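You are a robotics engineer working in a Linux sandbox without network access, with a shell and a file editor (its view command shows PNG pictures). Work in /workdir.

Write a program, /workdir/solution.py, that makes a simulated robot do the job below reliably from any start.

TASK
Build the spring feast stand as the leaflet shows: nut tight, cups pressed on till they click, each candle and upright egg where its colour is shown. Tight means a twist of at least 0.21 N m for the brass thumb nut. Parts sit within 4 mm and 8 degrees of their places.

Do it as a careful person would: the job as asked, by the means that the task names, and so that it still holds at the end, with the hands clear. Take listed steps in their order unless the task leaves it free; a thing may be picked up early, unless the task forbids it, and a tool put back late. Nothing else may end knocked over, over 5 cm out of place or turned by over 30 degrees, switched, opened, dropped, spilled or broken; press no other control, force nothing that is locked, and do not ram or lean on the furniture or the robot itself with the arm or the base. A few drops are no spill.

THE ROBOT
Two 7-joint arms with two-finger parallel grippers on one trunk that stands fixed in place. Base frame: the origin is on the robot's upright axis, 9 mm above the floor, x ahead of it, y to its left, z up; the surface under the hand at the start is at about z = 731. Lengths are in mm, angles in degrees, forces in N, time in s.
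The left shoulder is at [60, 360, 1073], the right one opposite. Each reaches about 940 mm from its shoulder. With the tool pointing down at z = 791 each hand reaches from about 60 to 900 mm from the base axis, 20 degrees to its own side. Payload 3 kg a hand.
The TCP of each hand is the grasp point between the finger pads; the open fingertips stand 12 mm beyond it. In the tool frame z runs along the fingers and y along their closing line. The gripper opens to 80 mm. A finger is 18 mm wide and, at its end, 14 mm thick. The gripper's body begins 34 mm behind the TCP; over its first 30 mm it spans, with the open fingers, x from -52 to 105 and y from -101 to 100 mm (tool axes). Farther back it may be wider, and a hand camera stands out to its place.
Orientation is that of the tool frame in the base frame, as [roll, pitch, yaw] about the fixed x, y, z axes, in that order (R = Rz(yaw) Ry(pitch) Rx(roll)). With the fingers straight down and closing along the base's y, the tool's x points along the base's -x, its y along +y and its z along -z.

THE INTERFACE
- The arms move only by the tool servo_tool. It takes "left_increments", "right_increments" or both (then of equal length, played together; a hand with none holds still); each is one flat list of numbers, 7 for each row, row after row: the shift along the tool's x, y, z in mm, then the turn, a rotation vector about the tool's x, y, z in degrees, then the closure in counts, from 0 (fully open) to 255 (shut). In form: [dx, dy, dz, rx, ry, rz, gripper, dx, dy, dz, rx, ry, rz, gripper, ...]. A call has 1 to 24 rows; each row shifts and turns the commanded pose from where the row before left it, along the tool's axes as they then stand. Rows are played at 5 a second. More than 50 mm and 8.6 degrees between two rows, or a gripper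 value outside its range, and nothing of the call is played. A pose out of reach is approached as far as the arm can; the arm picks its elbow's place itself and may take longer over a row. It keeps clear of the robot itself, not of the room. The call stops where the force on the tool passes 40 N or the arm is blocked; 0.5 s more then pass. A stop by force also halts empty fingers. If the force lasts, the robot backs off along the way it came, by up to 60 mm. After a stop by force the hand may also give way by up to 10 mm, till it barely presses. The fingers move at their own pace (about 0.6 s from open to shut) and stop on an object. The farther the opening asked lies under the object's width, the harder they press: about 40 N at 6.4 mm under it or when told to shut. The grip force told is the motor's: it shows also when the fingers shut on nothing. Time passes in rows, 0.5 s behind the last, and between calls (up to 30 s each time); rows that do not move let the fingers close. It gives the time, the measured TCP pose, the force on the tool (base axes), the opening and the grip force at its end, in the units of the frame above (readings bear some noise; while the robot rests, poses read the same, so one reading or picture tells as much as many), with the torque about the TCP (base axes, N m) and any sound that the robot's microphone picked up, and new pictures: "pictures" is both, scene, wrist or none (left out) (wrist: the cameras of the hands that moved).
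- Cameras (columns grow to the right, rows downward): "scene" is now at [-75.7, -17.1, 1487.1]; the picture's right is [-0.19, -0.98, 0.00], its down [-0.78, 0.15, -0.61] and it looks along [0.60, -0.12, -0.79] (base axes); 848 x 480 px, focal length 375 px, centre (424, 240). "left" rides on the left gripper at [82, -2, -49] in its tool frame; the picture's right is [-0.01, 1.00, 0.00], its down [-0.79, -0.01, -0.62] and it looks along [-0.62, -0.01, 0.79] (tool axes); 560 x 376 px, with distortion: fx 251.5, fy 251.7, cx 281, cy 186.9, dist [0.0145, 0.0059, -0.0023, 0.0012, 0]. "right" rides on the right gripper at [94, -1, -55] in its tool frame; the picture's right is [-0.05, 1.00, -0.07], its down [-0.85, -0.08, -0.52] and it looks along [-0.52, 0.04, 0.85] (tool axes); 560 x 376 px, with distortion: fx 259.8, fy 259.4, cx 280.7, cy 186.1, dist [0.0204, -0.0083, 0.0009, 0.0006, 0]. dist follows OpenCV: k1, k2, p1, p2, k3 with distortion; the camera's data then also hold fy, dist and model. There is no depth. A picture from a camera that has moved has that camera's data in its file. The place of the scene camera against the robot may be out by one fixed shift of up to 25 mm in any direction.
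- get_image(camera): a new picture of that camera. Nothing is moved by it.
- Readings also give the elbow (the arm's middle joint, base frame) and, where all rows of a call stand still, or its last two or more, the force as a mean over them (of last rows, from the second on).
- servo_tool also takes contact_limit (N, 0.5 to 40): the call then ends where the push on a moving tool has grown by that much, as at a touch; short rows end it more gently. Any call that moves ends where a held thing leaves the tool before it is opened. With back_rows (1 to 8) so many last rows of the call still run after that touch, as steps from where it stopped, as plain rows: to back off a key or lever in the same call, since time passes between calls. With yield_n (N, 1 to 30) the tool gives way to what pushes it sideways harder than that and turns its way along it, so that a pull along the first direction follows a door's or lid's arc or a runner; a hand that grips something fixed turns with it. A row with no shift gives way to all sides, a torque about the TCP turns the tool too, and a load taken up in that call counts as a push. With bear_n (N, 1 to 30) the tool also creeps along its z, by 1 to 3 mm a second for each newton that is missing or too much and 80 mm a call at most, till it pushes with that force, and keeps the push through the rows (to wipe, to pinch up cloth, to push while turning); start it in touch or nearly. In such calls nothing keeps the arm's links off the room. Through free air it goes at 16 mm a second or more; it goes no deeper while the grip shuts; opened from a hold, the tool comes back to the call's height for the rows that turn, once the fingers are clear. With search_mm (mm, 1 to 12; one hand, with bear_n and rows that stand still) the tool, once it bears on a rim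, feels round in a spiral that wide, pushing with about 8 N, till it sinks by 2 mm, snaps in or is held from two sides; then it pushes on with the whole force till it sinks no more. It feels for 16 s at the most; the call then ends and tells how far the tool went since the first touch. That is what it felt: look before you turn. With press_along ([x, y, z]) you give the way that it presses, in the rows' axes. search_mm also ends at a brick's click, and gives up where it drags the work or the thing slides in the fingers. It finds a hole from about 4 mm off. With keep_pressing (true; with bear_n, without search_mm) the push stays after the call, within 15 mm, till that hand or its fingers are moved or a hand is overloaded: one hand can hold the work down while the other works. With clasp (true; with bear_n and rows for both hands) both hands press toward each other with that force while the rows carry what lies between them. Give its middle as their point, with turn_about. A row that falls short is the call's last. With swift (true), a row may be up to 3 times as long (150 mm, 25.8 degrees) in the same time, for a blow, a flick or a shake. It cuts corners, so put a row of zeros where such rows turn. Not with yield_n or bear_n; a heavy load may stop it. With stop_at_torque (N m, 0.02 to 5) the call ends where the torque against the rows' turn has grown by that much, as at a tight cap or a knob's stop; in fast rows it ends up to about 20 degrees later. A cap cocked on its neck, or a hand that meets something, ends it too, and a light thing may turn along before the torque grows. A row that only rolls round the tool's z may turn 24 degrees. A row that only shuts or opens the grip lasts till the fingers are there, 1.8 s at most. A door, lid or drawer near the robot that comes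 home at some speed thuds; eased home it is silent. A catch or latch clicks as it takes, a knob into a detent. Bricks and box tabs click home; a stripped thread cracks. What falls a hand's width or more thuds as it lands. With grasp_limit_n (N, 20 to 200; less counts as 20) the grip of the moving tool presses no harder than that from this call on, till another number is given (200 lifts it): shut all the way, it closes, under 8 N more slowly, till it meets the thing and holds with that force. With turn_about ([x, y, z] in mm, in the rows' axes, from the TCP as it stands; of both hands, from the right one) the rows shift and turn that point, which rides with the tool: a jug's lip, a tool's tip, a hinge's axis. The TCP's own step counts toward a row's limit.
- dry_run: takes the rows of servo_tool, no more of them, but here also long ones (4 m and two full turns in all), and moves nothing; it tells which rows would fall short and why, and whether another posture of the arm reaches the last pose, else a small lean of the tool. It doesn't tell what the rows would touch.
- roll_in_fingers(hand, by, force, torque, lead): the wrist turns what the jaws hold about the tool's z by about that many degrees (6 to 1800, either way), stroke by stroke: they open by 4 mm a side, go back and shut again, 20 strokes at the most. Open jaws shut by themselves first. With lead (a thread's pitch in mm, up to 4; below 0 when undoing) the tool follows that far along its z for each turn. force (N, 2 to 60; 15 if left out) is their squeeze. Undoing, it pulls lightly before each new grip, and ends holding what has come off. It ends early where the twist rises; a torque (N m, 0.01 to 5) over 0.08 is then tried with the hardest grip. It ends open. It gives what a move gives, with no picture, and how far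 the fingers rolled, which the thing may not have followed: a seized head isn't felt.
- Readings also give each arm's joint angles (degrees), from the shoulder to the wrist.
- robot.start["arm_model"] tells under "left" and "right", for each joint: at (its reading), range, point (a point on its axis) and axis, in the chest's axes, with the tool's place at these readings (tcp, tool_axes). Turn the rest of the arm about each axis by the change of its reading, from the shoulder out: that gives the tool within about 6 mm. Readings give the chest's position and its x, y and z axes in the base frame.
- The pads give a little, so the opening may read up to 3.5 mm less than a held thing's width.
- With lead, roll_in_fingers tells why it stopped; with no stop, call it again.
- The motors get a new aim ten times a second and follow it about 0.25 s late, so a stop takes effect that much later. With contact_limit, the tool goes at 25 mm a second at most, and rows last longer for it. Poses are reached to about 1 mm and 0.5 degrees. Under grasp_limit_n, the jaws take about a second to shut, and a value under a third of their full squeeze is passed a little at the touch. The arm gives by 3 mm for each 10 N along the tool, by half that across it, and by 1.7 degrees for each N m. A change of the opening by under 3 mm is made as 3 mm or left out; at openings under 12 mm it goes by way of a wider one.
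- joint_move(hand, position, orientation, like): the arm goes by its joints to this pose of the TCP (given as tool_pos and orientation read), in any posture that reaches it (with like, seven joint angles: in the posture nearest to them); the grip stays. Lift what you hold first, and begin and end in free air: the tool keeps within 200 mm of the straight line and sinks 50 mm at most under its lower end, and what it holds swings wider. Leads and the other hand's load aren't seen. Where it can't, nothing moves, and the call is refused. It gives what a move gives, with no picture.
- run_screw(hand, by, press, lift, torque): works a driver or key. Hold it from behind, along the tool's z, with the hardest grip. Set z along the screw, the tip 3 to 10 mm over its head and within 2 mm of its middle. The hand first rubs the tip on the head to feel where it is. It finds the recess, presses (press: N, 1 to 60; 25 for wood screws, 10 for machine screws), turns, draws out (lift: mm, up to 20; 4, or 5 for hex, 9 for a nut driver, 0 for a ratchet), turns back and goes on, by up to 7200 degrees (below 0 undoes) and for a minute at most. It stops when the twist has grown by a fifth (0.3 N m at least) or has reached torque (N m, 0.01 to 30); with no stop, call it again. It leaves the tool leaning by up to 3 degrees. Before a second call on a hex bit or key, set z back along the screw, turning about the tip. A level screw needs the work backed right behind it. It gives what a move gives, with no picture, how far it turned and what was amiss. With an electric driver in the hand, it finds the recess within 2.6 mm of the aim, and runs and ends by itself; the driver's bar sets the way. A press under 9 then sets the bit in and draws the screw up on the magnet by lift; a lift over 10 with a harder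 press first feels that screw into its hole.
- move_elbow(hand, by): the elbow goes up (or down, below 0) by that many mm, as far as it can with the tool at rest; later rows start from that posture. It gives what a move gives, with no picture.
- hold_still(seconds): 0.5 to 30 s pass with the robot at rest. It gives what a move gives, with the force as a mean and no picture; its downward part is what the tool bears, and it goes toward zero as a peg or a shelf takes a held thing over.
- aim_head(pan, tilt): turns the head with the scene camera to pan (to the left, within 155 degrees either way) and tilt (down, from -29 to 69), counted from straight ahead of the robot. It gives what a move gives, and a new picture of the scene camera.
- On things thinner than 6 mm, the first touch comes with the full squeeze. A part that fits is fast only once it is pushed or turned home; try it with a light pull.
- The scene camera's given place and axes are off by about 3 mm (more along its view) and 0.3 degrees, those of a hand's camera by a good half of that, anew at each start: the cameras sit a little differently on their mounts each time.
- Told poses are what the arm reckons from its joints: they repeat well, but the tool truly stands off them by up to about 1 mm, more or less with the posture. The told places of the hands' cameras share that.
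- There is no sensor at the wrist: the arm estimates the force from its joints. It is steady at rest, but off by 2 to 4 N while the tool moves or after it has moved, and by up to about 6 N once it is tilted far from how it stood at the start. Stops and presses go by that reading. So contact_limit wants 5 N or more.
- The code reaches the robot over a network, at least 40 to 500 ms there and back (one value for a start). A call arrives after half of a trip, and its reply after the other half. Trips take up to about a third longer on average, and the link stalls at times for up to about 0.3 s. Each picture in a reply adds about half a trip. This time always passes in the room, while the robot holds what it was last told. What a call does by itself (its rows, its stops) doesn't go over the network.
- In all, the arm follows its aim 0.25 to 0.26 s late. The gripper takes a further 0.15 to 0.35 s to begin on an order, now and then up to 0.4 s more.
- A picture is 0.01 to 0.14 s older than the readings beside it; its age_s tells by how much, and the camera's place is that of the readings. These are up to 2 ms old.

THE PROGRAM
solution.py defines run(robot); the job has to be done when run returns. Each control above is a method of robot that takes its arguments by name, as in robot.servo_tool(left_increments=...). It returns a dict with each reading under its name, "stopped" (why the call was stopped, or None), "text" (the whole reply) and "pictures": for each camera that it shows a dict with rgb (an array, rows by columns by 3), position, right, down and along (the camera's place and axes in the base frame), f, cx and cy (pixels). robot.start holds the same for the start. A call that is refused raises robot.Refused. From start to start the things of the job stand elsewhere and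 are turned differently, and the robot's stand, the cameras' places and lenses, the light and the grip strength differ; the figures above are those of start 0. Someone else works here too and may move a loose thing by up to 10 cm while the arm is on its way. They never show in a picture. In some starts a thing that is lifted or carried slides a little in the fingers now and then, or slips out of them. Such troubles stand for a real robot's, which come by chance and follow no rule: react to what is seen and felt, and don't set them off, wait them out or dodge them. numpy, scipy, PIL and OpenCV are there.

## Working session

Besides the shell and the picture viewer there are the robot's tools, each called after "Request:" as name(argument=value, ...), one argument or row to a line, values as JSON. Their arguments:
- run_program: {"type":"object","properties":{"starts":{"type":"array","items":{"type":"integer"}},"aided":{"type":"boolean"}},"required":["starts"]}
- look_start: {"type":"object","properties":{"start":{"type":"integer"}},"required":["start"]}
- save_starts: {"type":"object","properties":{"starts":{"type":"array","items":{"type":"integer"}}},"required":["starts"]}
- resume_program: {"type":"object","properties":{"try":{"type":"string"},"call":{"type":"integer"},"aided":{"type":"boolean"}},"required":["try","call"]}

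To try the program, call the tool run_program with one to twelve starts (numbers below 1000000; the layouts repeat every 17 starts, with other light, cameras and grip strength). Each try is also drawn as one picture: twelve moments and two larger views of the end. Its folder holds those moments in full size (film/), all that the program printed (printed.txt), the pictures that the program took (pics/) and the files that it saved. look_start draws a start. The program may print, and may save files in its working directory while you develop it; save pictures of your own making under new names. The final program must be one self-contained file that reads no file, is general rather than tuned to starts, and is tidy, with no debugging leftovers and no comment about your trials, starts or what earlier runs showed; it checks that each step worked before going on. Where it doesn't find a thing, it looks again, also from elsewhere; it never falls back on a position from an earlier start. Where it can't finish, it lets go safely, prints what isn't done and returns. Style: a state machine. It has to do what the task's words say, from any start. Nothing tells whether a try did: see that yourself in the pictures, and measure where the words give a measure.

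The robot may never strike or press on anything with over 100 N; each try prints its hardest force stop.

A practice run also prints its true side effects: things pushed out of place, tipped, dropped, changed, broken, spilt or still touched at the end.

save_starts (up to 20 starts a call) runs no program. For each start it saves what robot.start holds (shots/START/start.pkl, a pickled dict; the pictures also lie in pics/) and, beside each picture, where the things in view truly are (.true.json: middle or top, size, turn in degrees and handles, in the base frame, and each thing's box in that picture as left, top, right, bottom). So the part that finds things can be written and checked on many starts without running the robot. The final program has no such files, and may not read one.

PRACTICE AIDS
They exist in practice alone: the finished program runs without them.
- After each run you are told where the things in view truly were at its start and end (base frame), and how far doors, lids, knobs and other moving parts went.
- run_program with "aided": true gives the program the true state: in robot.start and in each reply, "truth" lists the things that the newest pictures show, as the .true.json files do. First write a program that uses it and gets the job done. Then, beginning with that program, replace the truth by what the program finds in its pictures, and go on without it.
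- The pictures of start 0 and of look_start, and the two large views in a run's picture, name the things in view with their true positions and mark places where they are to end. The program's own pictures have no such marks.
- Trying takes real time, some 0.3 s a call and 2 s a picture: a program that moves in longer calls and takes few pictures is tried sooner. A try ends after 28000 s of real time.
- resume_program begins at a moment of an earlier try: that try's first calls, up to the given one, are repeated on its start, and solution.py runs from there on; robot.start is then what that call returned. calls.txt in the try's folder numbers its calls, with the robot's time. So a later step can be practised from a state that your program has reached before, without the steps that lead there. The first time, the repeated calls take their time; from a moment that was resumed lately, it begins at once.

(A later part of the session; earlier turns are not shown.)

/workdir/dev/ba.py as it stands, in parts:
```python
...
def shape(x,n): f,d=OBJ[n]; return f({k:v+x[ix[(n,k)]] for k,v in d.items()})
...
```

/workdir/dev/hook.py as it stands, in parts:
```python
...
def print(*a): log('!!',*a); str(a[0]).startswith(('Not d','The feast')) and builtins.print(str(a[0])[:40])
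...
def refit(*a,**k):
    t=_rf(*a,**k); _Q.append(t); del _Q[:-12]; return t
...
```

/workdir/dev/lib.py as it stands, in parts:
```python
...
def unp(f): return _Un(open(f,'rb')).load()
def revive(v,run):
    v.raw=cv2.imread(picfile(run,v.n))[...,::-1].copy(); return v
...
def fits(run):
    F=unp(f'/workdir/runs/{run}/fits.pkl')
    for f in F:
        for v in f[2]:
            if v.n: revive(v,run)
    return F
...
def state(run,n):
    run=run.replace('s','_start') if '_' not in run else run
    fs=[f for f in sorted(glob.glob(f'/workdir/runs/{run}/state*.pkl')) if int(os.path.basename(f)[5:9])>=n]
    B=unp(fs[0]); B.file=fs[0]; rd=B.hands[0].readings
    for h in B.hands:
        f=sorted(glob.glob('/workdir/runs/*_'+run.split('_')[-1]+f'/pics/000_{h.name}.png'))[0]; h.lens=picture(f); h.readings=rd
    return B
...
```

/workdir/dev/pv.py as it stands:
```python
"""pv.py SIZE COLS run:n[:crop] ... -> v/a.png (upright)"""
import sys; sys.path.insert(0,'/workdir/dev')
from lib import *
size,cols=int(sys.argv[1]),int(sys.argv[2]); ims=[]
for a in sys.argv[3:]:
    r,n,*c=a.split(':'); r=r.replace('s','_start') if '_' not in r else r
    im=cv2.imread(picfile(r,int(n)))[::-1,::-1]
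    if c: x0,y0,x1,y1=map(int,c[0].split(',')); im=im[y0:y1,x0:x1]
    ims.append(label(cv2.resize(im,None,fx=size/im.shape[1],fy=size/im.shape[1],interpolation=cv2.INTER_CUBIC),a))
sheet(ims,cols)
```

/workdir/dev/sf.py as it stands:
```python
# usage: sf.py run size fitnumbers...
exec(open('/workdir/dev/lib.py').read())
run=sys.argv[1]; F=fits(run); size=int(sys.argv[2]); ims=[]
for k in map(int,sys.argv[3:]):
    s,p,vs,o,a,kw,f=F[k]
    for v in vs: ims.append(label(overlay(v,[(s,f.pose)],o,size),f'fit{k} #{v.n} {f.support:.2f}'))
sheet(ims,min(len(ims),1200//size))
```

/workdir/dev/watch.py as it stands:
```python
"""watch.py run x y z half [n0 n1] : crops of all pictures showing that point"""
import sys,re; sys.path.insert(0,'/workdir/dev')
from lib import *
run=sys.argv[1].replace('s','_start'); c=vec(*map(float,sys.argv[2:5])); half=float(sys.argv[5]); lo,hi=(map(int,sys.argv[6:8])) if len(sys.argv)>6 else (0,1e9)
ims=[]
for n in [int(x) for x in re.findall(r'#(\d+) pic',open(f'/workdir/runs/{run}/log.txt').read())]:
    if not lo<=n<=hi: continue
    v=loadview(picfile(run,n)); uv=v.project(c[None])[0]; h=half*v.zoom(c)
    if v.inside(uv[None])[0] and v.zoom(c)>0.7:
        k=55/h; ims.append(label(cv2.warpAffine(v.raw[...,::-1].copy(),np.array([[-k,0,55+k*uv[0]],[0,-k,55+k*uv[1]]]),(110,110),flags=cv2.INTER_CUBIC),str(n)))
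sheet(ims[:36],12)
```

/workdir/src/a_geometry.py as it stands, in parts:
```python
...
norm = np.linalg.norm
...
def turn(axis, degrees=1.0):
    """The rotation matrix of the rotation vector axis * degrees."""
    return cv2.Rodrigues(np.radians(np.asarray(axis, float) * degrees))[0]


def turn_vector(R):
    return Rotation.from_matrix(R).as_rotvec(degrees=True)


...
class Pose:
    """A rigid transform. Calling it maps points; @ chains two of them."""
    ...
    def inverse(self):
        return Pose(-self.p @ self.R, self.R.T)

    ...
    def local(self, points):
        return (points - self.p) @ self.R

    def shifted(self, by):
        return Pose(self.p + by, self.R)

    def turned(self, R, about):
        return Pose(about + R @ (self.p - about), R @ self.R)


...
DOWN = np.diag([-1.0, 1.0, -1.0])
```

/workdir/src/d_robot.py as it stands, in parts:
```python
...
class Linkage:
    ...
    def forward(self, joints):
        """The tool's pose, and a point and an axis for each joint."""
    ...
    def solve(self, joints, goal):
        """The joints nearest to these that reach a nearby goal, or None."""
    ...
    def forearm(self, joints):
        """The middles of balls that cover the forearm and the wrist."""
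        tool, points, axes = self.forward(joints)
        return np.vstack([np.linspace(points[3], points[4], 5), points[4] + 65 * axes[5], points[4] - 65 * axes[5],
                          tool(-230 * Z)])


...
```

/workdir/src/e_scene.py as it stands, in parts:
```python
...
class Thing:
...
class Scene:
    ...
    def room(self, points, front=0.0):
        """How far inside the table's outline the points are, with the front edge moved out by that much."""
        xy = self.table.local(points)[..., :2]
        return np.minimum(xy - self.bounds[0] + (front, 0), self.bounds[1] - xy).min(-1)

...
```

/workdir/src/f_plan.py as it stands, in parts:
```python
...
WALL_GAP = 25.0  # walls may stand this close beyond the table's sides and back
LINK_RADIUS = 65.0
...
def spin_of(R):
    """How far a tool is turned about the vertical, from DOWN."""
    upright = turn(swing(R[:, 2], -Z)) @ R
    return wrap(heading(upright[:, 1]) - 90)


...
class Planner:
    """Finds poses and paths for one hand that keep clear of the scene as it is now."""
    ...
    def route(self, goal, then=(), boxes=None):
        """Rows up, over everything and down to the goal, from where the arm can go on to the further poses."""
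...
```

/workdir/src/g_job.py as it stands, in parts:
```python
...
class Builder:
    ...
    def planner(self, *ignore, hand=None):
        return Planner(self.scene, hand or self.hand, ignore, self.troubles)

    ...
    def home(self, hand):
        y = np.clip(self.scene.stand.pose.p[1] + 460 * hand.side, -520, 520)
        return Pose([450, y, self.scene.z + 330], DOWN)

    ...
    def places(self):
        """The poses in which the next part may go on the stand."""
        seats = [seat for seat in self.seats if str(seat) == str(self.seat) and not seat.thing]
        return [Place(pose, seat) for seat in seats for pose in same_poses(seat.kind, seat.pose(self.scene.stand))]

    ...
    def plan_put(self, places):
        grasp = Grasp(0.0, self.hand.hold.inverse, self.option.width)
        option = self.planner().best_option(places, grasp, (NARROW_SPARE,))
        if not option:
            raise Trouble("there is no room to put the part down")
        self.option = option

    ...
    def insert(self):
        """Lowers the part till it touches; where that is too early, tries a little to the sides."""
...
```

View /workdir/v/a.png

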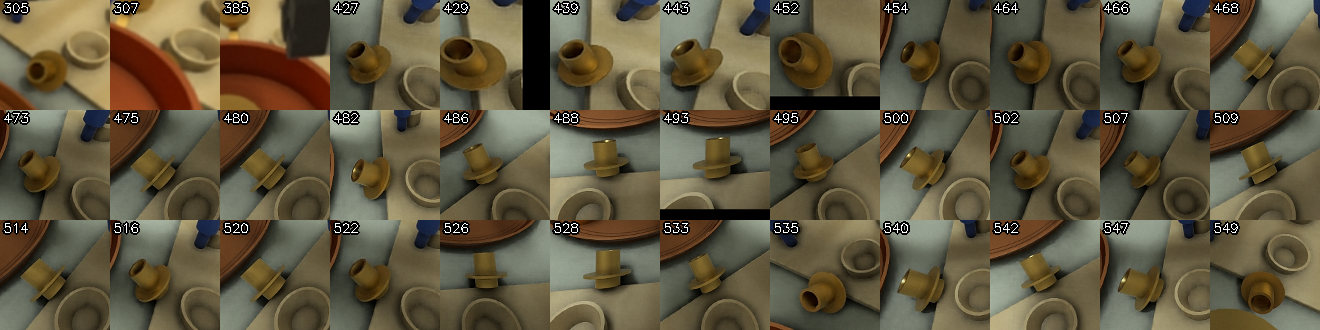

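```bash
cd /workdir
cat > /tmp/a.py <<'E'
import sys; sys.path.insert(0,'/workdir/dev')
from lib import *
import lib
def dbg(self,joints,poses):
    for k,pose in enumerate(poses[::-2][::-1]):
        j=self.hand.linkage.solve(joints,pose)
        if j is None: print('  IK',k,len(poses)//2,pose.p.round(),joints.round(),'tilt %.0f'%(180-pose.tilt)); return None
        joints=j; balls = self.hand.linkage.forearm(joints)
        gap = [norm(balls[:, None] - self.cells, axis=2).min() - 10, balls[:, 2].min() - self.scene.z, self.scene.room(balls, 1000).min() + WALL_GAP]
        if min(gap)<LINK_RADIUS: print('  gap',k,gap); return None
    print('  ok'); return joints
Planner.follow=dbg
for r,n in (('020s28',211),('020s25',242)):
    B=state(r,n); print(B.file,B.hand.pose.p,B.hand.joints)
    try: B.plan_put(B.places())
    except Trouble as e: print(e)
E
python3 /tmp/a.py; sed -n 160,172p runs/020_start25/log.txt | cut -c1-220;  sed -n 400,403p runs/020_start31/log.txt | cut -c1-220
```

```text
/workdir/runs/020_start28/state0211_align.pkl [397.6 236.6 826.4] [ -21.2    4.    40.8  160.8   31.4   19.4 -121.6]
there is no room to put the part down
/workdir/runs/020_start25/state0242_align.pkl [543.  161.3 832.2] [ -13.9   23.4   33.1  134.1  -39.1   25.1 -114. ]
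there is no room to put the part down
  fit22 r138 [104, 106] d (0.4 0.2 0.0) rot (0.0 -0.0 -0.1) sup 0.68 len 4704
  sight green egg fit23 True q0.71 off (1.3 -0.2 0.9) ideal (1.3 -0.2 0.9) tilt 2.3 err(0.1 0.2 0.0) tilt 2/0 dyaw 0
CHOOSE green egg #106 t271
LOCATE blue egg #106 t271
   #107 r servo 11 (438.0 -167.6 876.2) F(2 0 -1) M -0.06 w 48.8 j3 29 j7 19 {'right hand out of reach, ': "row 2 (row 2: the arm can't take that pose from th"}
!! locate (blue egg): the hand fell short of its goal
RECOVER blue egg #107 t273
   #108 l servo 1 (450.1 409.0 1073.8) F(0 -1 2) M 0.36 w 79.9 j3 -14 j7 -1 
   #109 l servo 5 (450.1 408.7 1104.1) F(-1 -0 1) M 0.19 w 79.9 j3 -13 j7 -1 
CHOOSE blue egg #109 t275
LOCATE blue egg #109 t275
   #110 r servo 11 (438.3 -170.9 877.6) F(1 1 0) M -0.08 w 48.8 j3 30 j7 18 {'right hand out of reach, ': "row 2 (row 2: the arm can't take that pose from th"}
!! locate (blue egg): the hand fell short of its goal
   #267 r servo 10 (544.2 -393.9 870.5) F(-0 -0 2) M 0.0 w 54.8 j3 56 j7 17 {'hardest press of base, tr': '71 N', 'stops so far': '1'}
   #268 pic
   #269 r servo 13 (460.5 -415.5 878.4) F(-1 -0 2) M -0.21 w 54.8 j3 86 j7 -48 {'stopped': 'stopped in row 13 (right hand): the arm was blocke', 'the right forearm leant o': '', 'hardest press of base, tr': '71 N', 'stop
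!! locate (blue egg): stopped in row 13 (right hand): the arm was blocked (forearm on something outside); the commanded pose is now the measured one
```

```bash
cd /workdir && cat > /tmp/a.py <<'E'
import sys; sys.path.insert(0,'/workdir/dev')
from lib import *
B=state('020s31',269); h=B.hand; print(B.file,h.pose.p,h.joints,'lean',180-h.pose.tilt,spin_of(h.pose.R),h.pose.R[:,2]); b=h.linkage.forearm(h.joints); P=B.planner()
print(b.round()); print(B.scene.room(b,1000).round(), norm(b[:,None]-P.points,axis=2).min(1).round()); print(h.linkage.forward(h.joints)[1].round()); print(B.hands[0].pose.p)
print({k:v for k,v in h.readings.items() if 'leant' in k or 'hardest' in k or 'stop' in k})
B=state('020s25',107); h=B.hands[1]; print(B.file,h.pose.p,h.joints,'lean',180-h.pose.tilt,spin_of(h.pose.R)); print({k:v for k,v in h.readings.items() if 'reach' in k}); 
B=state('020s25',106); h=B.hands[1]; print(h.pose.p,h.joints,B.hands[0].pose.p)
rows=B.planner(hand=h).route(B.home(h)); j=h.joints
for r in rows[:5]: j=h.linkage.solve(j,r); print(r.p.round(),j.round())
E
python3 /tmp/a.py; ls runs/020_start31/film | head -20
```

```text
/workdir/runs/020_start31/state0269_recover.pkl [ 460.5 -415.5  878.4] [-111.1   31.1   86.4  157.7  -37.2   21.5  -47.5] lean 18.399999999999977 56.3999999948646 [ 0.17  0.26 -0.95]
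[[  76. -546. 1341.]
 [ 142. -530. 1270.]
 [ 208. -513. 1199.]
 [ 273. -497. 1127.]
 [ 339. -481. 1056.]
 [ 328. -419. 1071.]
 [ 350. -543. 1041.]
 [ 420. -476. 1097.]]
[ 77.  86.  95. 103. 112. 175.  49. 108.] [692. 597. 503. 407. 312. 331. 305. 324.]
[[  60. -360. 1073.]
 [  60. -360. 1073.]
 [   1. -512. 1344.]
 [  76. -546. 1341.]
 [ 339. -481. 1056.]
 [ 339. -481. 1056.]
 [ 443. -442.  974.]]
[ 449.9  519.2 1072.2]
{'stopped': 'stopped in row 13 (right hand): the arm was blocked (forearm on something outside); the commanded pose is now the measured one', 'stopped in row 10 (right hand)': "the force on the tool changed by as much as was asked; the commanded pose now lies on the row's line, as far along as the tool got", 'stopped in row 11 (right hand)': "the force on the tool changed by as much as was asked; the commanded pose now lies on the row's line, as far along as the tool got", 'stopped in row 13 (right hand)': 'the arm was blocked (forearm on something outside); the commanded pose is now the measured one', 'stopped in row 12 (right hand)': "the force on the tool changed by as much as was asked; the commanded pose now lies on the row's line, as far along as the tool got", 'the right forearm leant on something, up to 72 N': '', 'hardest press of base, trunk or arm so far': '71 N', 'stops so far': 2, 'stopped in row 17 (right hand)': 'the arm was blocked (forearm on something outside); the commanded pose is now the measured one', 'the right forearm leant on something, up to 32 N': ''}
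/workdir/runs/020_start25/state0107_recover.pkl [ 438.  -167.6  876.2] [ -8.8   1.6  28.8 162.4 -27.8  -4.5  18.6] lean 20.403754093196852 29.42802834835993
{'right hand out of reach, approached as far as the arm can': "row 2 (row 2: the arm can't take that pose from this posture; short by 38.0 mm and 3.0 degrees)"}
[ 438.3 -161.7  873. ] [ -1.6   2.8  21.4 161.3 -31.9  -4.5  21.9] [ 450.1  408.9 1073.7]
[ 439. -161.  873.] [ -2.   3.  21. 161. -32.  -5.  22.]
[ 440. -200.  896.] [ 16.  -5.  10. 164.  16.   3. -16.]
[ 441. -239.  918.] [ 12. -12.   8. 165.  13.  11. -16.]
[ 443. -278.  940.] [  7. -18.   6. 165.  10.  20. -16.]
[ 444. -317.  962.] [  3. -23.   4. 164.   7.  28. -16.]
00_0s.png
01_47s.png
02_77s.png
03_121s.png
04_156s.png
05_195s.png
06_249s.png
07_309s.png
08_389s.png
09_540s.png
10_673s.png
11_810s.png
```

```bash
cd /workdir && python3 -c "
import cv2,numpy as np
a=cv2.imread('runs/020_start31/film/10_673s.png'); b=cv2.imread('shots/31/pics/000_scene.png'); print(a.shape,b.shape)
a=cv2.resize(a,None,fx=400/a.shape[0],fy=400/a.shape[0]); b=cv2.resize(b,None,fx=400/b.shape[0],fy=400/b.shape[0]); cv2.imwrite('v/a.png',np.hstack([a,b]))"; sed -n 386,394p runs/020_start31/log.txt | cut -c1-140;  grep -l "leant" runs/01[5-9]*/log.txt runs/020*/log.txt
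```

```text
(400, 640, 3) (480, 848, 3)
  = blue egg (491.4 -449.5 762.4) tilt 100.1 q 0.87 err(-1.6 -0.5 1.4) tilt 100/99 dyaw -0 | cost 118 lean 10 spin 30
PICK blue egg #259 t714
   #260 r servo 1 (567.3 -459.1 871.7) F(-1 -1 0) M -0.09 w 54.8 j3 136 j7 32 
   #261 r servo 24 (494.7 -445.6 1116.3) F(-0 -1 0) M -0.2 w 54.8 j3 122 j7 -16 
   #262 r servo 11 (494.7 -445.4 807.9) F(0 0 2) M -0.01 w 54.8 j3 54 j7 -3 
   #263 pic
  fit39 r25 [263] d (-0.2 -0.8 -0.0) rot (0.1 0.0 0.2) sup 0.74 len 407
   #264 r servo 17 contac=9.0 (489.1 -451.4 771.4) F(-0 -1 1) M -0.02 w 54.8 j3 44 j7 -0 {'stopped': 'stopped in row 17 (right hand): the ar
!! pick (blue egg): the hand met something on its way to the part
runs/020_start31/log.txt
```

View /workdir/v/a.png

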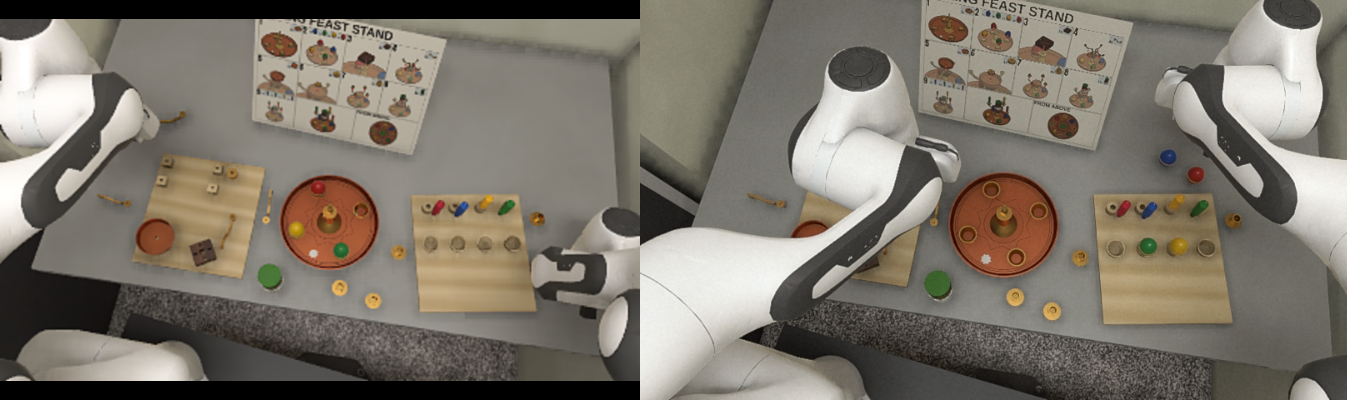

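```bash
cd /workdir && cat > /tmp/a.py <<'E'
import sys; sys.path.insert(0,'/workdir/dev')
from lib import *
for n in (264,269):
    B=state('020s31',n); h=B.hand; S=B.scene; _,p,a=h.linkage.forward(h.joints); print(B.file,h.joints,S.table.yaw,S.bounds.ravel()); print(S.table.local(p[2:]).round().tolist()); print((a[2:]@S.table.R).round(2).tolist())
import re
for run in sorted(glob.glob('/workdir/runs/0[12][70]_*')):
  best=[]
  for f in sorted(glob.glob(run+'/state*'))[::2]:
    B=unp(f); S=B.scene
    for h in B.hands:
        try: _,p,a=h.linkage.forward(h.joints)
        except Exception: continue
        best.append((S.room(p[3],1000).round(),S.room(p[4],1000).round(),h.name,os.path.basename(f)[5:9]))
  if best: print(run[-11:],min(best),min(best,key=lambda b:b[1]))
E
python3 /tmp/a.py
```

```text
/workdir/runs/020_start31/state0264_recover.pkl [-60.6  32.5  44.2 138.1 -54.7  37.9  -0.1] 6.5 [-214. -688.  580.  674.]
[[-409.0, -581.0, 595.0], [-337.0, -604.0, 563.0], [-106.0, -581.0, 246.0], [-106.0, -581.0, 246.0], [-44.0, -555.0, 125.0]]
[[0.21, -0.49, 0.84], [0.43, 0.82, 0.37], [0.43, 0.18, -0.89], [-0.4, 0.92, -0.01], [-0.16, -0.08, -0.98]]
/workdir/runs/020_start31/state0269_recover.pkl [-111.1   31.1   86.4  157.7  -37.2   21.5  -47.5] 6.5 [-214. -688.  580.  674.]
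[[-551.0, -569.0, 599.0], [-480.0, -611.0, 596.0], [-212.0, -576.0, 312.0], [-212.0, -576.0, 312.0], [-104.0, -549.0, 229.0]]
[[-0.24, -0.46, 0.86], [0.45, 0.73, 0.52], [0.55, 0.23, -0.8], [-0.07, 0.97, 0.23], [0.2, 0.24, -0.95]]
020_start25 (np.float64(241.0), np.float64(214.0), 'left', '0029') (np.float64(244.0), np.float64(174.0), 'left', '0261')
020_start26 (np.float64(199.0), np.float64(242.0), 'left', '0054') (np.float64(199.0), np.float64(242.0), 'left', '0054')
020_start27 (np.float64(257.0), np.float64(187.0), 'right', '0519') (np.float64(257.0), np.float64(187.0), 'right', '0519')
020_start28 (np.float64(284.0), np.float64(465.0), 'right', '0133') (np.float64(331.0), np.float64(241.0), 'right', '0211')
020_start29 (np.float64(185.0), np.float64(142.0), 'left', '0255') (np.float64(189.0), np.float64(131.0), 'left', '0227')
020_start31 (np.float64(77.0), np.float64(112.0), 'right', '0269') (np.float64(84.0), np.float64(107.0), 'right', '0264')
```

```bash
cd /workdir && for r in runs/017_start23 runs/020_*; do echo $r $(grep " move_ " $r/log.txt | sed 's/.*#\([0-9]*\) \(.\).*j3 \([-0-9]*\).*/\2\3/' | tr '\n' ' '); done; grep -h "  hold" runs/020*/log.txt | sed 's/.*hold \(.*\) fit.*err(\(.*\)) tilt \(.*\) dyaw.*/\1 \2 \3/' | awk '{n=NF; if (($(n-1))^2+($(n-2))^2+($(n-3))^2>4) print}' | grep -v "/99" | head -20; sed -n 793,797p runs/020_start27/log.txt | cut -c1-150
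```

```text
runs/017_start23 r50 r27 l-24 l-22 l-51 l-20 r62 r24 l-22 l-22 l19 r23 r24 r36 r38 r12 r4 r-16
runs/020_start25 r90 r60 l58 l23 l25 r-73 r-10 r-88 r-53 r-127 r-49 r-50 r-50 r-115 r-130 r-115 r-42 r-11
runs/020_start26 r33 r28 l41 l48 l12 l14 l-10 l-22 l32 l-10 l7 l-16 l23 l23 l-26 l-15
runs/020_start27 r31 r102 r118 r148 r26 l11 l97 l30 r39 r28 r-117 r-112 r11 r20 r5 r26
runs/020_start28 r23 r30 r28 r16 l-58 l65
runs/020_start29 r13 r-6 l-65 l-17 l-24 l62 l28 r29 r24 r15 r16 r-23
runs/020_start31 r13 r21 r40 r24 r20 r17 r33 r146 r142 r133 r136 r-30 r-73 r-68 r-67 r-18
arm 0.7 0.3 -3.4 0/4
arm -0.2 -0.7 -3.6 20/16
arm -1.6 -0.3 -3.4 20/16
arm 1.9 -0.4 -2.0 0/2
cup -368.1 315.0 -162.0 2/0
cup -115.4 -56.6 -72.4 2/1
cup -166.3 102.9 -39.4 3/1
yellow candle -0.5 0.2 2.1 5/5
   #567 r move_ 0 by=300 (393.4 -382.5 859.9) F(0 0 0) M 0.02 w 29.2 j3 -117 j7 110 {'right hand out of reach, ': 'row 1'}
  = cup (340.4 -379.6 746.0) tilt 0.0 q 0.75 err(-66.6 -399.6 -114.0) tilt 0/1 dyaw -0 | cost 11 lean 0 spin 28
PICK cup #567 t1978
   #568 r servo 1 (393.4 -382.5 859.8) F(0 0 0) M -0.02 w 37.1 j3 -117 j7 110 
!! pick (cup): row 18 steps farther than a row can; nothing moved
```

```bash
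cd /workdir && for r in runs/020_start2*; do grep -hE "^  (hold|=) arm" $r/log.txt | sed 's/.*err(\(.*\)) tilt \(.*\) dyaw.*/\1 \2/' | awk '{printf "%s %s%s",$3,$4,(NR%2?" > ":" | ")}'; echo; done; cat src/c_vision.py | sed -n '/^def expected_edges/,$p'
```

```text
1.0 7/6 > -0.0 0/0 | 0.5 0/0 > -3.4 0/4 | 0.1 7/6 > -0.1 0/1 | 0.5 6/6 > -0.1 7/6 | -0.1 7/6 > 0.3 0/1 | 
0.7 6/6 > -3.6 20/16 | 0.7 7/6 > -3.4 20/16 | 0.0 7/6 > -2.0 0/2 | 
0.0 6/6 > 0.7 0/1 | -0.3 7/6 > 0.6 0/0 | 0.0 6/6 > 0.4 0/0 | -0.3 6/6 > 1.0 0/0 | 
1.0 6/6 > -0.6 0/0 | 0.8 7/6 > -0.4 0/0 | 0.1 1/0 > -0.3 1/0 | -0.3 1/0 > -0.3 1/0 | -0.3 1/0 > -0.3 1/0 | -0.3 1/0 > -0.3 1/0 | -0.3 1/0 > -0.3 1/0 | -0.3 1/0 > -0.3 1/0 | -0.3 1/0 > -0.3 1/0 | -0.3 1/0 > 
0.0 7/6 > -0.7 0/1 | 0.2 16/16 > -0.4 0/1 | 0.3 7/6 > -0.3 7/6 | -0.1 7/6 > -0.0 0/1 | -0.3 6/6 > 0.9 6/6 | -0.1 7/6 > 0.2 0/1 | 
def expected_edges(view, shape, pose, others):
    """The visible edge points of a posed shape, their outward picture normals and inner colours."""
    spacing, found = edge_spacing(view, shape, pose), []
    for number, solid in enumerate(shape.outline):
        vertices = pose(solid.vertices)
        hull = cv2.convexHull(view.project(vertices).astype(np.float32), clockwise=True, returnPoints=False)
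        found.append((*along_loop(view, vertices[hull[:, 0]], spacing)[1:], solid.colour, number))
    for mark in shape.marks:
        index, points, normals = along_loop(view, pose(mark.points), spacing)
        front = np.sum(mark.facing[index] @ pose.R.T * unit(view.pose.p - points), axis=1) > 0.25
        found.append((points[front], normals[front], mark.colour, -1))
    points, normals = (np.vstack([f[k] for f in found]) for k in (0, 1))
    colours, owner = (np.repeat([f[k] for f in found], [len(f[0]) for f in found]) for k in (2, 3))
    uv = view.project(points)
    keep = view.inside(uv)
    points, normals, colours, owner, uv = (a[keep] for a in (points, normals, colours, owner, uv))
    if not len(points):
        return points, normals, colours
    on_outline = owner >= 0
    rays, distance = view.rays(uv + 1.5 * normals * on_outline[:, None]), norm(points - view.pose.p, axis=1)
    keep = np.ones(len(points), bool)
    for number, solid in enumerate(shape.outline):
        depth = solid.entry(pose.local(view.pose.p), rays @ pose.R)
        keep &= ~(on_outline & (owner != number) & np.isfinite(depth) & (colours == solid.colour))
    for things, margin in (([(shape, pose)], -0.3), ([*others, *view.in_front], 1.2)):
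        for solid, depth in view.entries(rays, things, margin):
            keep &= (depth > distance - 1.5) & ~(on_outline & np.isfinite(depth) & (colours == solid.colour))
    return points[keep], normals[keep], colours[keep]


def find_edges(view, uv, normals, colours, reach):
    """Along each normal: how far off the likeliest real edge lies (pixels), and how clear it is."""
    offsets = np.arange(-math.ceil(reach) - 2, math.ceil(reach) + 2.1, 0.5)
    lines = uv[:, None] + offsets[:, None] * normals[:, None]
    profile = sample(view.rgb, lines)
    profile = (profile / (profile.mean((1, 2))[:, None, None] + 15)) ** GAMMA / GAMMA
    change = profile[:, 5:-3] - profile[:, 3:-5]
    fitting = np.zeros(change.shape[:2])
    for colour in set(colours):
        rows = colours == colour
        if colour in ("dark", "light"):
            fitting[rows] = 0.7 * (change[rows].sum(2) * (1 if colour == "dark" else -1) > 0)
        else:
            like = sample(view.likeness(colour), lines[rows])
            inner, outer = like[:, 1:-7], like[:, 8:]
            fitting[rows] = (0.15 + 0.85 * inner) * (1 - (0.3 if colour == "white" else 0.85) * outer)
        if colour in TINTS:  # mere shading of the thing's own colour counts for less
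            tint = unit(vec(*TINTS[colour]) ** GAMMA)
            change[rows] -= SHADE * (change[rows] @ tint)[..., None] * tint
    strength = norm(change, axis=2)
    peak = (strength[:, 1:-1] >= strength[:, :-2]) & (strength[:, 1:-1] > strength[:, 2:])
    clarity = (fitting * strength / (strength + 0.05) * ramp(strength, 0.015, 0.04))[:, 1:-1] * peak
    offsets = offsets[5:-5]
    best = np.argmax(clarity * np.exp(-(offsets / reach) ** 2), axis=1)
    rows = np.arange(len(uv))
    before, at, after = (strength[rows, best + k] for k in range(3))
    fraction = np.clip((after - before) / np.maximum(4 * at - 2 * before - 2 * after, 1e-9), -0.5, 0.5)
    return offsets[best] + fraction / 2, np.minimum(clarity[rows, best] * 2.5, 1)


@dataclass
class Fit:
    pose: Pose
    support: float  # the share of the expected edges that was found in place
    length: float  # of the expected edges, in pixels
    scale: float = 1.0


def fit_shape(shape, pose, views, others=(), slack=(10, 10, 10, 20, 20, 20), reaches=(8, 5, 3, 2),
              frame=None, stretch=1e-4, riders=()):
    """Moves the shape, and the riders with it, until their edges lie on those in the views.

    slack is the expected error of the given pose along and about the axes of frame
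    (by default the base's axes at the shape's middle), stretch that of its size.
    """
    frame = frame or Pose(pose(shape.centre))
    prior = np.diag(1 / vec(*slack[:3], *np.radians(slack[3:]), stretch, 0.1) ** 2)
    total, pivot, nominal = np.zeros(8), frame.p, shape
    riders = [(rider, pose.inverse @ place) for rider, place in riders]
    for reach in reaches:
        rows, length = [], 0.0
        bodies = [(shape, pose), *((rider, pose @ offset) for rider, offset in riders)]
        for view, body in itertools.product(views, bodies):
            points, normals, colours = expected_edges(view, *body, [*others, *(b for b in bodies if b is not body)])
            if len(points):
                length += len(points) * edge_spacing(view, *body)
                uv = view.project(points)
                slope = np.column_stack([np.sum((view.project(points + 0.1 * axis) - uv) * normals, 1) / 0.1
                                         for axis in frame.R.T])
                lever = (points - pivot) @ frame.R
                rows.append(np.column_stack([slope, np.cross(lever, slope), np.sum(lever * slope, 1), np.ones(len(uv)),
                                             *find_edges(view, uv, normals, colours, reach)]))
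        if not rows:
            return Fit(pose, 0.0, 0)
        rows = np.vstack(rows)
        jacobian, offset, clarity = rows[:, :8], rows[:, 8], rows[:, 9]
        step = np.zeros(8)
        for width in (reach, reach / 2, reach / 3, reach / 4):
            weight = clarity / (1 + ((offset - jacobian @ step) / width) ** 2) ** 2
            step = np.linalg.solve(jacobian.T * weight @ jacobian + prior, jacobian.T * weight @ offset - prior @ total)
        total[:7] += step[:7]
        pose = pose.turned(turn(frame.R @ np.degrees(step[3:6])), pivot)
        pose = pose.shifted(frame.R @ step[:3] + step[6] * (pose.p - pivot))
        pivot = pivot + frame.R @ step[:3]
        if stretch > 1e-3:
            shape = nominal.scaled(1 + total[6])
    in_place = ramp(np.abs(offset - jacobian @ step), 1.4, 0.7) * ramp(clarity, 0.1, 0.5)
    return Fit(pose, float(in_place.mean()), length, 1 + total[6])
```

```bash
cd /workdir && cat > dev/t10.py <<'E'
import sys; sys.path.insert(0,'/workdir/dev')
from lib import *
from collections import defaultdict
out=defaultdict(list)
for run in sys.argv[1:]:
    run=run.replace('s','_start'); F=unp(f'/workdir/runs/{run}/fits.pkl'); seen=set()
    for k,(shape,pose,views,others,a,kw,f) in enumerate(F):
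        if 'kind' not in kw or 'place' in kw or views[0].n in seen: continue
        seen.add(views[0].n)
        for v in views: revive(v,run)
        tools=[v.in_front[0][1] for v in views]; hold=tools[1].inverse@pose; res=[]
        for v,T in zip(views,tools):
            fr=T@Pose(2.7*Z); fr=Pose(fr.p,turn(Z,spin_of(T.R))@DOWN)
            t=refit(Thing(kw['kind'],kw['colour'],shape,T@hold),[v],[],slack=(0.1,0.1,1,0.1,3,0.1),frame=fr,reaches=(12,6,3,2))
            res.append((T.inverse@t.pose,t.quality))
        d=res[1][0]@res[0][0].inverse; c=2.7*Z
        out[kw['kind']].append('%s/%d z%.1f r%.1f q%.1f/%.1f'%(run[-2:],k,(d(c)-c)[2],turn_vector(d.R)[1],res[0][1],res[1][1]))
for k,v in out.items(): print(k,' | '.join(v))
E
python3 dev/t10.py 020s25 020s26 020s27 020s29
```

```text
egg 25/4 z-0.7 r-1.6 q0.6/0.7 | 25/11 z0.4 r1.6 q0.6/0.4 | 25/18 z-0.7 r-1.9 q0.7/0.7 | 25/25 z0.1 r0.3 q0.7/0.6 | 26/4 z1.1 r3.3 q0.7/0.7 | 26/11 z0.2 r0.9 q0.7/0.6 | 26/18 z-0.4 r-2.1 q0.7/0.7 | 26/25 z0.8 r3.0 q0.6/0.6 | 27/4 z-0.5 r-1.8 q0.6/0.6 | 27/11 z-0.7 r-1.9 q0.7/0.7 | 27/18 z-0.5 r-1.5 q0.7/0.7 | 27/25 z1.0 r2.9 q0.7/0.7 | 29/4 z-0.4 r-1.7 q0.7/0.7 | 29/11 z-0.7 r-2.1 q0.7/0.7 | 29/18 z0.1 r0.4 q0.7/0.6 | 29/25 z1.0 r3.1 q0.6/0.5
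hub 25/32 z0.0 r-0.0 q0.3/0.8 | 26/32 z-0.0 r0.1 q0.6/0.6 | 27/32 z0.0 r-0.1 q0.7/0.8 | 29/32 z-0.0 r0.1 q0.7/0.8
arm 25/38 z1.7 r1.9 q0.9/0.7 | 25/44 z0.7 r-4.0 q1.0/0.7 | 25/50 z-0.1 r-0.5 q0.5/0.5 | 25/56 z-0.2 r-0.4 q0.8/0.8 | 25/58 z-0.0 r-0.5 q0.6/0.6 | 26/38 z0.4 r4.1 q0.9/0.9 | 26/44 z0.3 r3.8 q0.9/0.9 | 26/50 z0.5 r-1.9 q0.7/0.5 | 27/38 z-0.4 r-0.3 q0.9/0.6 | 27/44 z0.1 r-0.0 q0.9/0.9 | 27/50 z0.1 r0.2 q0.8/0.7 | 27/56 z1.0 r1.1 q0.8/0.5 | 29/38 z-0.0 r0.1 q0.9/0.9 | 29/44 z0.0 r0.0 q0.8/0.9 | 29/50 z0.1 r0.1 q0.8/0.8 | 29/52 z-0.1 r-0.2 q0.9/0.8 | 29/58 z0.1 r0.3 q0.9/0.9 | 29/60 z0.5 r0.6 q0.7/0.7
dish 25/64 z0.3 r0.1 q0.4/0.4 | 27/62 z0.8 r-0.9 q0.4/0.3 | 29/66 z0.4 r0.5 q0.3/0.4
nut 25/70 z0.0 r-0.3 q1.0/0.8 | 27/68 z-0.2 r1.2 q0.6/0.7 | 29/72 z0.0 r-0.2 q0.9/0.9
cup 25/76 z0.1 r0.5 q0.6/0.6 | 25/82 z0.9 r3.8 q0.7/0.7 | 25/88 z0.0 r0.0 q0.6/0.6 | 27/76 z0.0 r0.1 q0.7/0.7 | 27/82 z0.0 r0.4 q0.9/0.7 | 27/88 z0.0 r0.1 q0.7/0.6 | 27/94 z-0.0 r0.0 q0.6/0.6 | 29/78 z-0.6 r-3.1 q0.6/0.7 | 29/84 z-0.1 r-0.4 q0.8/0.7 | 29/90 z0.0 r-0.0 q0.7/0.7 | 29/96 z-0.1 r-0.2 q0.7/0.6
pot 27/100 z0.6 r3.3 q0.6/0.6 | 29/102 z0.6 r3.7 q0.5/0.5
candle 27/105 z0.2 r-0.0 q0.8/0.8 | 27/111 z0.0 r-0.3 q0.8/0.9 | 27/117 z0.1 r-0.4 q0.3/0.3 | 27/123 z0.0 r-0.2 q0.8/0.8 | 29/107 z0.1 r-0.2 q0.6/0.8 | 29/113 z0.0 r-0.1 q0.6/0.9 | 29/119 z-0.2 r0.1 q0.7/0.7 | 29/125 z0.1 r0.0 q0.6/0.6
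```

```bash
cd /workdir && python3 - <<'E'
import re
s=open('dev/t10.py').read()
s=s.replace("""        out[kw['kind']].append(""","""        th=Thing(kw['kind'],kw['colour'],shape,T@res[0][0]); fz=lambda t:refit(t,[v],[],slack=(.01,)*6,reaches=(2,)).quality/res[1][1]
        qs=[fz(th),fz(replace(th,pose=th.pose.shifted(2.5*Z))),fz(replace(th,pose=th.pose.turned(turn(T.R[:,1],6),T(c))))]
        out[kw['kind']].append('r%.0f %.2f %.2f %.2f'%(turn_vector(d.R)[1],*qs))
        0 and print(""")
open('dev/t10.py','w').write(s)
E
python3 dev/t10.py 020s25 020s26 020s27 020s29
```

```text
egg r-2 0.92 0.23 0.16 | r2 0.50 0.21 0.59 | r-2 0.90 0.17 0.28 | r0 1.02 0.17 0.30 | r3 0.81 0.27 0.37 | r1 1.09 0.20 0.30 | r-2 0.92 0.22 0.42 | r3 0.85 0.25 0.45 | r-2 0.88 0.20 0.15 | r-2 0.86 0.13 0.16 | r-2 0.89 0.16 0.16 | r3 0.79 0.09 0.18 | r-2 0.86 0.12 0.32 | r-2 0.77 0.10 0.25 | r0 1.01 0.13 0.39 | r3 0.90 0.13 0.33
hub r-0 0.89 0.14 0.08 | r0 1.00 0.36 0.33 | r-0 1.00 0.22 0.49 | r0 0.95 0.19 0.26
arm r2 0.96 0.67 0.47 | r-4 0.65 0.60 0.51 | r-0 0.78 0.60 0.39 | r-0 1.03 0.95 0.47 | r-0 0.85 0.77 0.48 | r4 0.39 0.42 0.71 | r4 0.45 0.35 0.76 | r-2 0.70 0.43 0.31 | r-0 1.00 0.82 0.42 | r-0 1.01 0.80 0.63 | r0 1.05 0.92 0.69 | r1 1.04 0.74 0.65 | r0 0.98 0.80 0.66 | r0 1.00 0.69 0.57 | r0 1.00 0.05 0.32 | r-0 0.95 0.84 0.56 | r0 0.97 0.22 0.17 | r1 1.03 0.78 0.49
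dish r0 0.41 0.12 0.43 | r-1 1.07 0.35 0.51 | r1 0.82 0.21 0.42
nut r-0 1.00 0.06 0.35 | r1 0.95 0.20 0.44 | r-0 1.01 0.01 0.37
cup r0 0.95 0.21 0.57 | r4 0.83 0.16 0.47 | r0 1.00 0.17 0.55 | r0 0.99 0.18 0.75 | r0 1.08 0.19 0.75 | r0 1.02 0.19 0.60 | r0 1.01 0.05 0.26 | r-3 0.69 0.15 0.34 | r-0 1.01 0.21 0.34 | r-0 1.02 0.15 0.59 | r-0 1.00 0.14 0.53
pot r3 1.03 0.40 0.55 | r4 1.03 0.39 0.64
candle r-0 1.00 0.66 0.54 | r-0 0.97 0.68 0.48 | r-0 0.80 0.62 0.68 | r-0 1.03 0.71 0.46 | r-0 0.99 0.59 0.52 | r-0 0.99 0.56 0.60 | r0 0.95 0.56 0.65 | r0 1.06 0.52 0.69
```

```bash
cd /workdir && for k in egg candle pot; do for r in runs/020_start2[5679] runs/020_start31; do grep -hE "^  sight .*$k" $r/log.txt | sed 's/  sight \(.\)[a-z ]* fit\([0-9]*\) \(.\)[a-z]* q0\(\.[0-9]*\) .*tilt \([0-9]*\/[0-9]*\) dyaw.*/\1\2 \4 \5|/' | cut -c1-20 | tr '\n' ' '; echo; done; done; grep -hE "^  sight .*candle" runs/020_start2[79]/log.txt | head -4 | cut -c1-150
```

```text
r7 .82 0/1| r9 .78 1/1| y14 .70 0/3| y16 .73 1/3| g21 .71 0/0| g23 .71 2/0| b28 .67 1/0| b30 .69 1/0| 
r7 .84 2/0| r9 .78 3/0| b14 .83 2/1| b16 .86 4/1| g21 .78 4/1| g23 .84 5/1| y28 .80 2/1| y30 .71 4/1| 
r7 .84 1/1| r9 .79 0/1| b14 .75 1/1| b16 .81 2/1| g21 .72 3/1| g23 .83 3/1| y28 .70 1/1| y30 .76 3/1| r129 .82 15/0| b130 .88 4/0| g131 .93 3/0| y132 .81 2/0| 
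r7 .80 1/2| r9 .80 2/2| b14 .79 1/1| b16 .80 2/1| g21 .78 0/2| g23 .82 2/2| y28 .73 4/0| y30 .70 2/0| r131 .72 8/0| b132 .96 9/0| g133 .96 6/2|   sight yellow egg f 
r7 .81 2/2| r9 .79 1/2| y14 .64 5/1| y16 .67 3/1| g21 .80 1/3| g23 .85 3/3| 


b109 .91 2/2| g115 .86 2/3| y121 .89 2/1| r127 .92 2/2| b134 .96 2/2| g135 .91 2/2| y136 .90 2/1| r137 .95 2/2| 
b111 .87 3/2| g117 .92 3/2| y123 .74 2/2| r129 .96 7/7| b136 .95 2/2| g137 .93 2/2| y138 .88 2/2| r139 .93 7/7| 



p103 .65 1/0| p133 .63 1/0| 
p105 .65 1/0| p135 .70 0/0| 

  sight blue candle fit109 True q0.91 off (-0.1 -0.2 0.0) ideal (1.0 -0.6 -3.4) tilt 2.2 err(0.2 -0.3 -0.4) tilt 2/2 dyaw 0
  sight green candle fit115 True q0.86 off (-0.2 -0.1 0.0) ideal (1.3 -1.1 -3.5) tilt 2.4 err(0.4 0.5 -0.6) tilt 2/3 dyaw 0
  sight yellow candle fit121 True q0.89 off (-0.1 0.8 0.1) ideal (1.2 -0.7 -2.4) tilt 1.9 err(-0.3 0.5 -0.4) tilt 2/1 dyaw 0
  sight red candle fit127 True q0.92 off (0.0 0.0 -0.0) ideal (1.7 -0.6 -3.4) tilt 2.1 err(-0.4 -0.1 -0.5) tilt 2/2 dyaw -0
```

```bash
cd /workdir && grep -hE "^  sight cup" runs/020_start2[579]/log.txt runs/017_start23/log.txt | cut -c9-120; grep -hE "^  sight .*candle" runs/020_start29/log.txt | tail -4 | cut -c9-130; awk '/^PRESS/{p=1} /^VERIFY/{p=0} p' runs/020_start29/log.txt | head -12 | cut -c1-150
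```

```text
cup fit80 True q0.90 off (-0.5 -0.8 -0.0) ideal (0.1 3.6 -2.6) tilt 2.3 
cup fit86 True q0.88 off (0.4 0.5 0.0) ideal (1.0 4.9 -2.5) tilt 4.2 
cup fit92 True q0.79 off (0.5 -0.4 0.0) ideal (1.0 3.6 -2.5) tilt 5.6 
cup fit80 True q0.97 off (-0.3 -0.6 -0.0) ideal (0.2 -0.8 -2.9) tilt 2.2 err(254.1 371.2 113.1) tilt 2/0 dyaw 0
cup fit86 True q0.90 off (0.2 0.0 0.0) ideal (1.0 -0.4 -3.2) tilt 1.9 err(0.0 0.1 -1.2) tilt 2/1 dyaw 0
cup fit92 True q0.93 off (0.5 0.1 0.0) ideal (1.1 -0.7 -3.4) tilt 2.6 err(102.5 -84.6 -1.4) tilt 3/1 dyaw 0
cup fit98 True q0.92 off (-0.6 -0.2 -0.0) ideal (0.5 0.9 -3.3) tilt 3.0 err(84.8 103.2 -1.3) tilt 3/1 dyaw 0
cup fit82 True q0.93 off (0.1 0.4 0.0) ideal (0.3 0.5 -2.0) tilt 4.6 
cup fit88 True q0.83 off (-0.3 0.5 -0.0) ideal (-0.2 0.9 -2.0) tilt 2.3 
cup fit94 True q0.85 off (-0.5 -0.3 -0.0) ideal (0.4 0.2 -1.7) tilt 2.3 
cup fit100 True q0.88 off (0.6 -0.1 0.0) ideal (0.5 0.7 -3.2) tilt 3.7 
cup fit100 True q0.97 off (0.9 0.0 0.0) ideal (2.1 1.1 -2.6) tilt 2.2 
cup fit108 True q0.96 off (-0.2 -0.4 -0.0) ideal (-0.5 -1.7 -2.2) tilt 2.5 
cup fit115 True q0.93 off (-1.7 2.9 -0.0) ideal (0.2 -1.5 -2.2) tilt 2.8 
cup fit126 True q0.95 off (0.3 -1.8 0.0) ideal (2.3 -1.8 -3.4) tilt 3.2 
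blue candle fit136 True q0.95 off (0.8 -0.5 -0.6) ideal (1.5 -0.1 -3.5) tilt 2.3 err(0.5 -0.2 -1.9) tilt 2/2 dyaw -0
green candle fit137 True q0.93 off (-0.2 0.7 -0.4) ideal (1.7 -0.9 -3.7) tilt 2.3 err(-0.7 0.3 -2.2) tilt 2/2 dyaw -0
yellow candle fit138 True q0.88 off (-0.3 -0.2 -0.5) ideal (0.9 0.3 -3.5) tilt 2.1 err(-0.5 -0.5 -2.0) tilt 2/2 dyaw 0
red candle fit139 True q0.93 off (0.3 0.0 0.3) ideal (0.8 0.9 -3.0) tilt 6.7 err(0.2 -0.0 -1.7) tilt 7/7 dyaw 0
PRESS cup #434 t1243
   #435 r servo 12 bear_n=28.0 (479.2 -12.7 861.0) F(-13 -1 27) M 0.15 w 19.2 j3 19 j7 23 {'heard': 'snap'}
   #436 r servo 3 (480.3 -14.5 864.2) F(-5 1 7) M -0.12 w 19.2 j3 20 j7 22 
   #437 r servo 1 (480.9 -15.5 865.5) F(-4 1 4) M -0.11 w 19.2 j3 20 j7 21 
   #438 r servo 1 (481.4 -15.1 866.7) F(-2 1 2) M -0.09 w 19.2 j3 20 j7 21 
   #439 r servo 1 (481.4 -17.2 866.4) F(-1 0 3) M 0.02 w 19.2 j3 20 j7 20 
RELEASE cup #439 t1264
   #440 r servo 1 (482.5 -16.6 866.6) F(1 -1 1) M 0.04 w 28.8 j3 20 j7 20 
   #441 r servo 6 (481.7 -17.7 906.4) F(0 0 2) M -0.02 w 28.8 j3 22 j7 18 
PRESS cup #461 t1315
   #462 r servo 12 bear_n=28.0 (672.0 -33.7 860.4) F(8 -1 27) M 0.22 w 19.2 j3 39 j7 34 {'heard': 'snap'}
   #463 r servo 3 (671.3 -34.3 862.3) F(9 -0 13) M -0.03 w 19.2 j3 39 j7 34 
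```

```bash
cd /workdir && python3 dev/sf.py 020_start29 330 139
```

```text
(no output)
```

View /workdir/v/a.png

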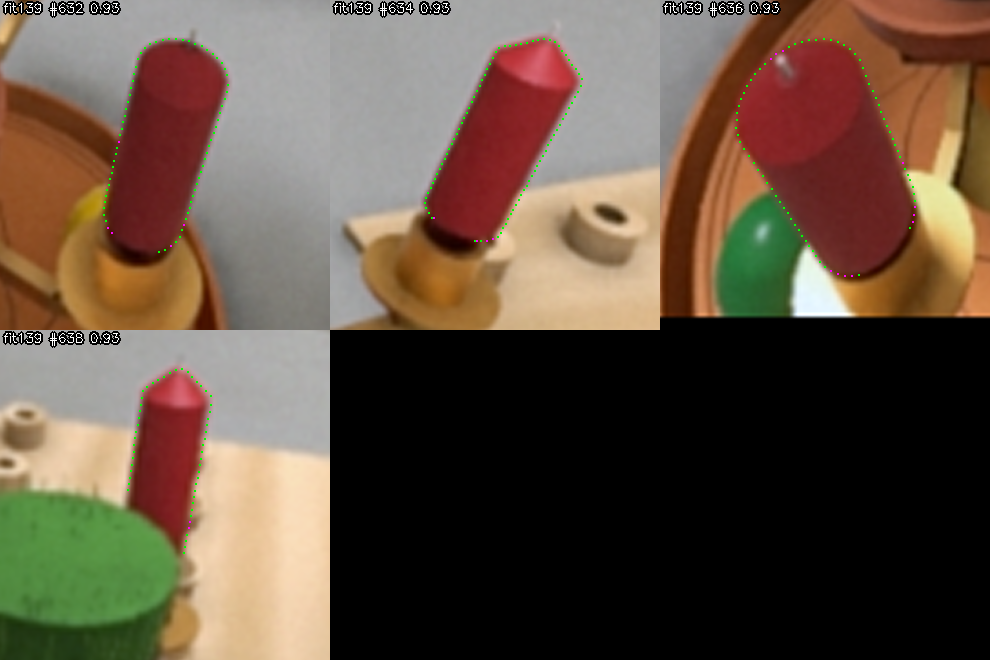

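```bash
cd /workdir && awk '/^ALIGN cup #425/{p=1} /^CHOOSE/{p=0} p' runs/020_start25/log.txt | grep -v pic | cut -c1-135; grep -hE "^  sight (arm|hub)" runs/020_start25/log.txt | cut -c9-150
```

```text
ALIGN cup #425 t1269
   #426 r servo 16 (370.7 -113.3 920.9) F(1 -1 0) M -0.05 w 20.7 j3 -11 j7 21 
   #428 r servo 5 (365.7 4.0 949.6) F(2 0 -0) M 0.1 w 20.4 j3 -4 j7 30 
  hold cup fit82 prior 
  fit83 r138 [427, 429] d (0.0 -0.7 0.0) rot (-0.0 -0.0 -0.1) sup 0.70 len 3082
  fit84 r47 [427, 429] d (-0.0 0.0 0.0) rot (0.0 -1.9 3.5) sup 0.83 len 355
INSERT cup #429 t1282
   #430 r servo 4 (351.9 -69.4 911.0) F(2 -0 -1) M -0.03 w 20.4 j3 -10 j7 21 
   #431 r servo 4 contac=9.0 (352.1 -68.9 895.0) F(2 -1 -0) M 0.03 w 20.4 j3 -10 j7 21 
   #432 r servo 12 contac=6.5 (352.5 -67.8 883.4) F(0 -0 2) M 0.2 w 20.4 j3 -10 j7 20 {'stopped': 'stopped in row 7 (right hand): the f
PRESS cup #432 t1293
   #433 r servo 12 bear_n=28.0 (350.7 -68.0 872.0) F(-13 -7 28) M -0.08 w 20.4 j3 -10 j7 21 {'heard': 'snap'}
   #434 r servo 3 (352.6 -67.7 876.3) F(-2 -2 5) M -0.1 w 20.4 j3 -10 j7 20 
   #435 r servo 1 (353.1 -67.7 877.1) F(2 -1 2) M -0.12 w 20.4 j3 -10 j7 20 
   #436 r servo 4 (352.6 -64.3 877.3) F(2 -1 4) M -0.01 w 20.4 j3 -10 j7 23 
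RELEASE cup #436 t1316
   #437 r servo 1 (352.3 -64.2 877.1) F(1 -1 3) M -0.04 w 30.3 j3 -10 j7 23 
   #438 r servo 6 (351.6 -64.3 916.3) F(1 -0 1) M -0.03 w 30.3 j3 -9 j7 24 
VERIFY cup #438 t1322
  fit85 r138 [439] d (1.8 0.9 0.0) rot (-0.0 -0.0 -0.3) sup 0.69 len 1672
  sight cup fit86 True q0.88 off (0.4 0.5 0.0) ideal (1.0 4.9 -2.5) tilt 4.2 
hub fit36 True q0.73 off (-0.4 -0.0 -0.0) ideal (-0.4 -0.0 -0.0) tilt 0.4 err(0.0 0.8 -0.4) tilt 0/0 dyaw 0
arm fit42 True q0.90 off (0.4 -0.0 0.0) ideal (0.4 -0.0 0.0) tilt 3.8 err(0.0 -0.0 0.2) tilt 4/4 dyaw 0
arm fit48 True q1.00 off (0.1 0.0 -0.0) ideal (0.1 0.0 -0.0) tilt 3.0 err(-0.1 1.0 0.7) tilt 3/4 dyaw 1
arm fit54 True q0.81 off (0.0 -0.2 -0.0) ideal (0.0 -0.2 -0.0) tilt 2.3 err(-0.3 0.6 -0.2) tilt 2/2 dyaw 0
arm fit62 True q0.89 off (0.2 1.1 -0.2) ideal (0.2 1.1 -0.2) tilt 1.8 err(-0.5 0.6 -0.6) tilt 2/2 dyaw 0
```

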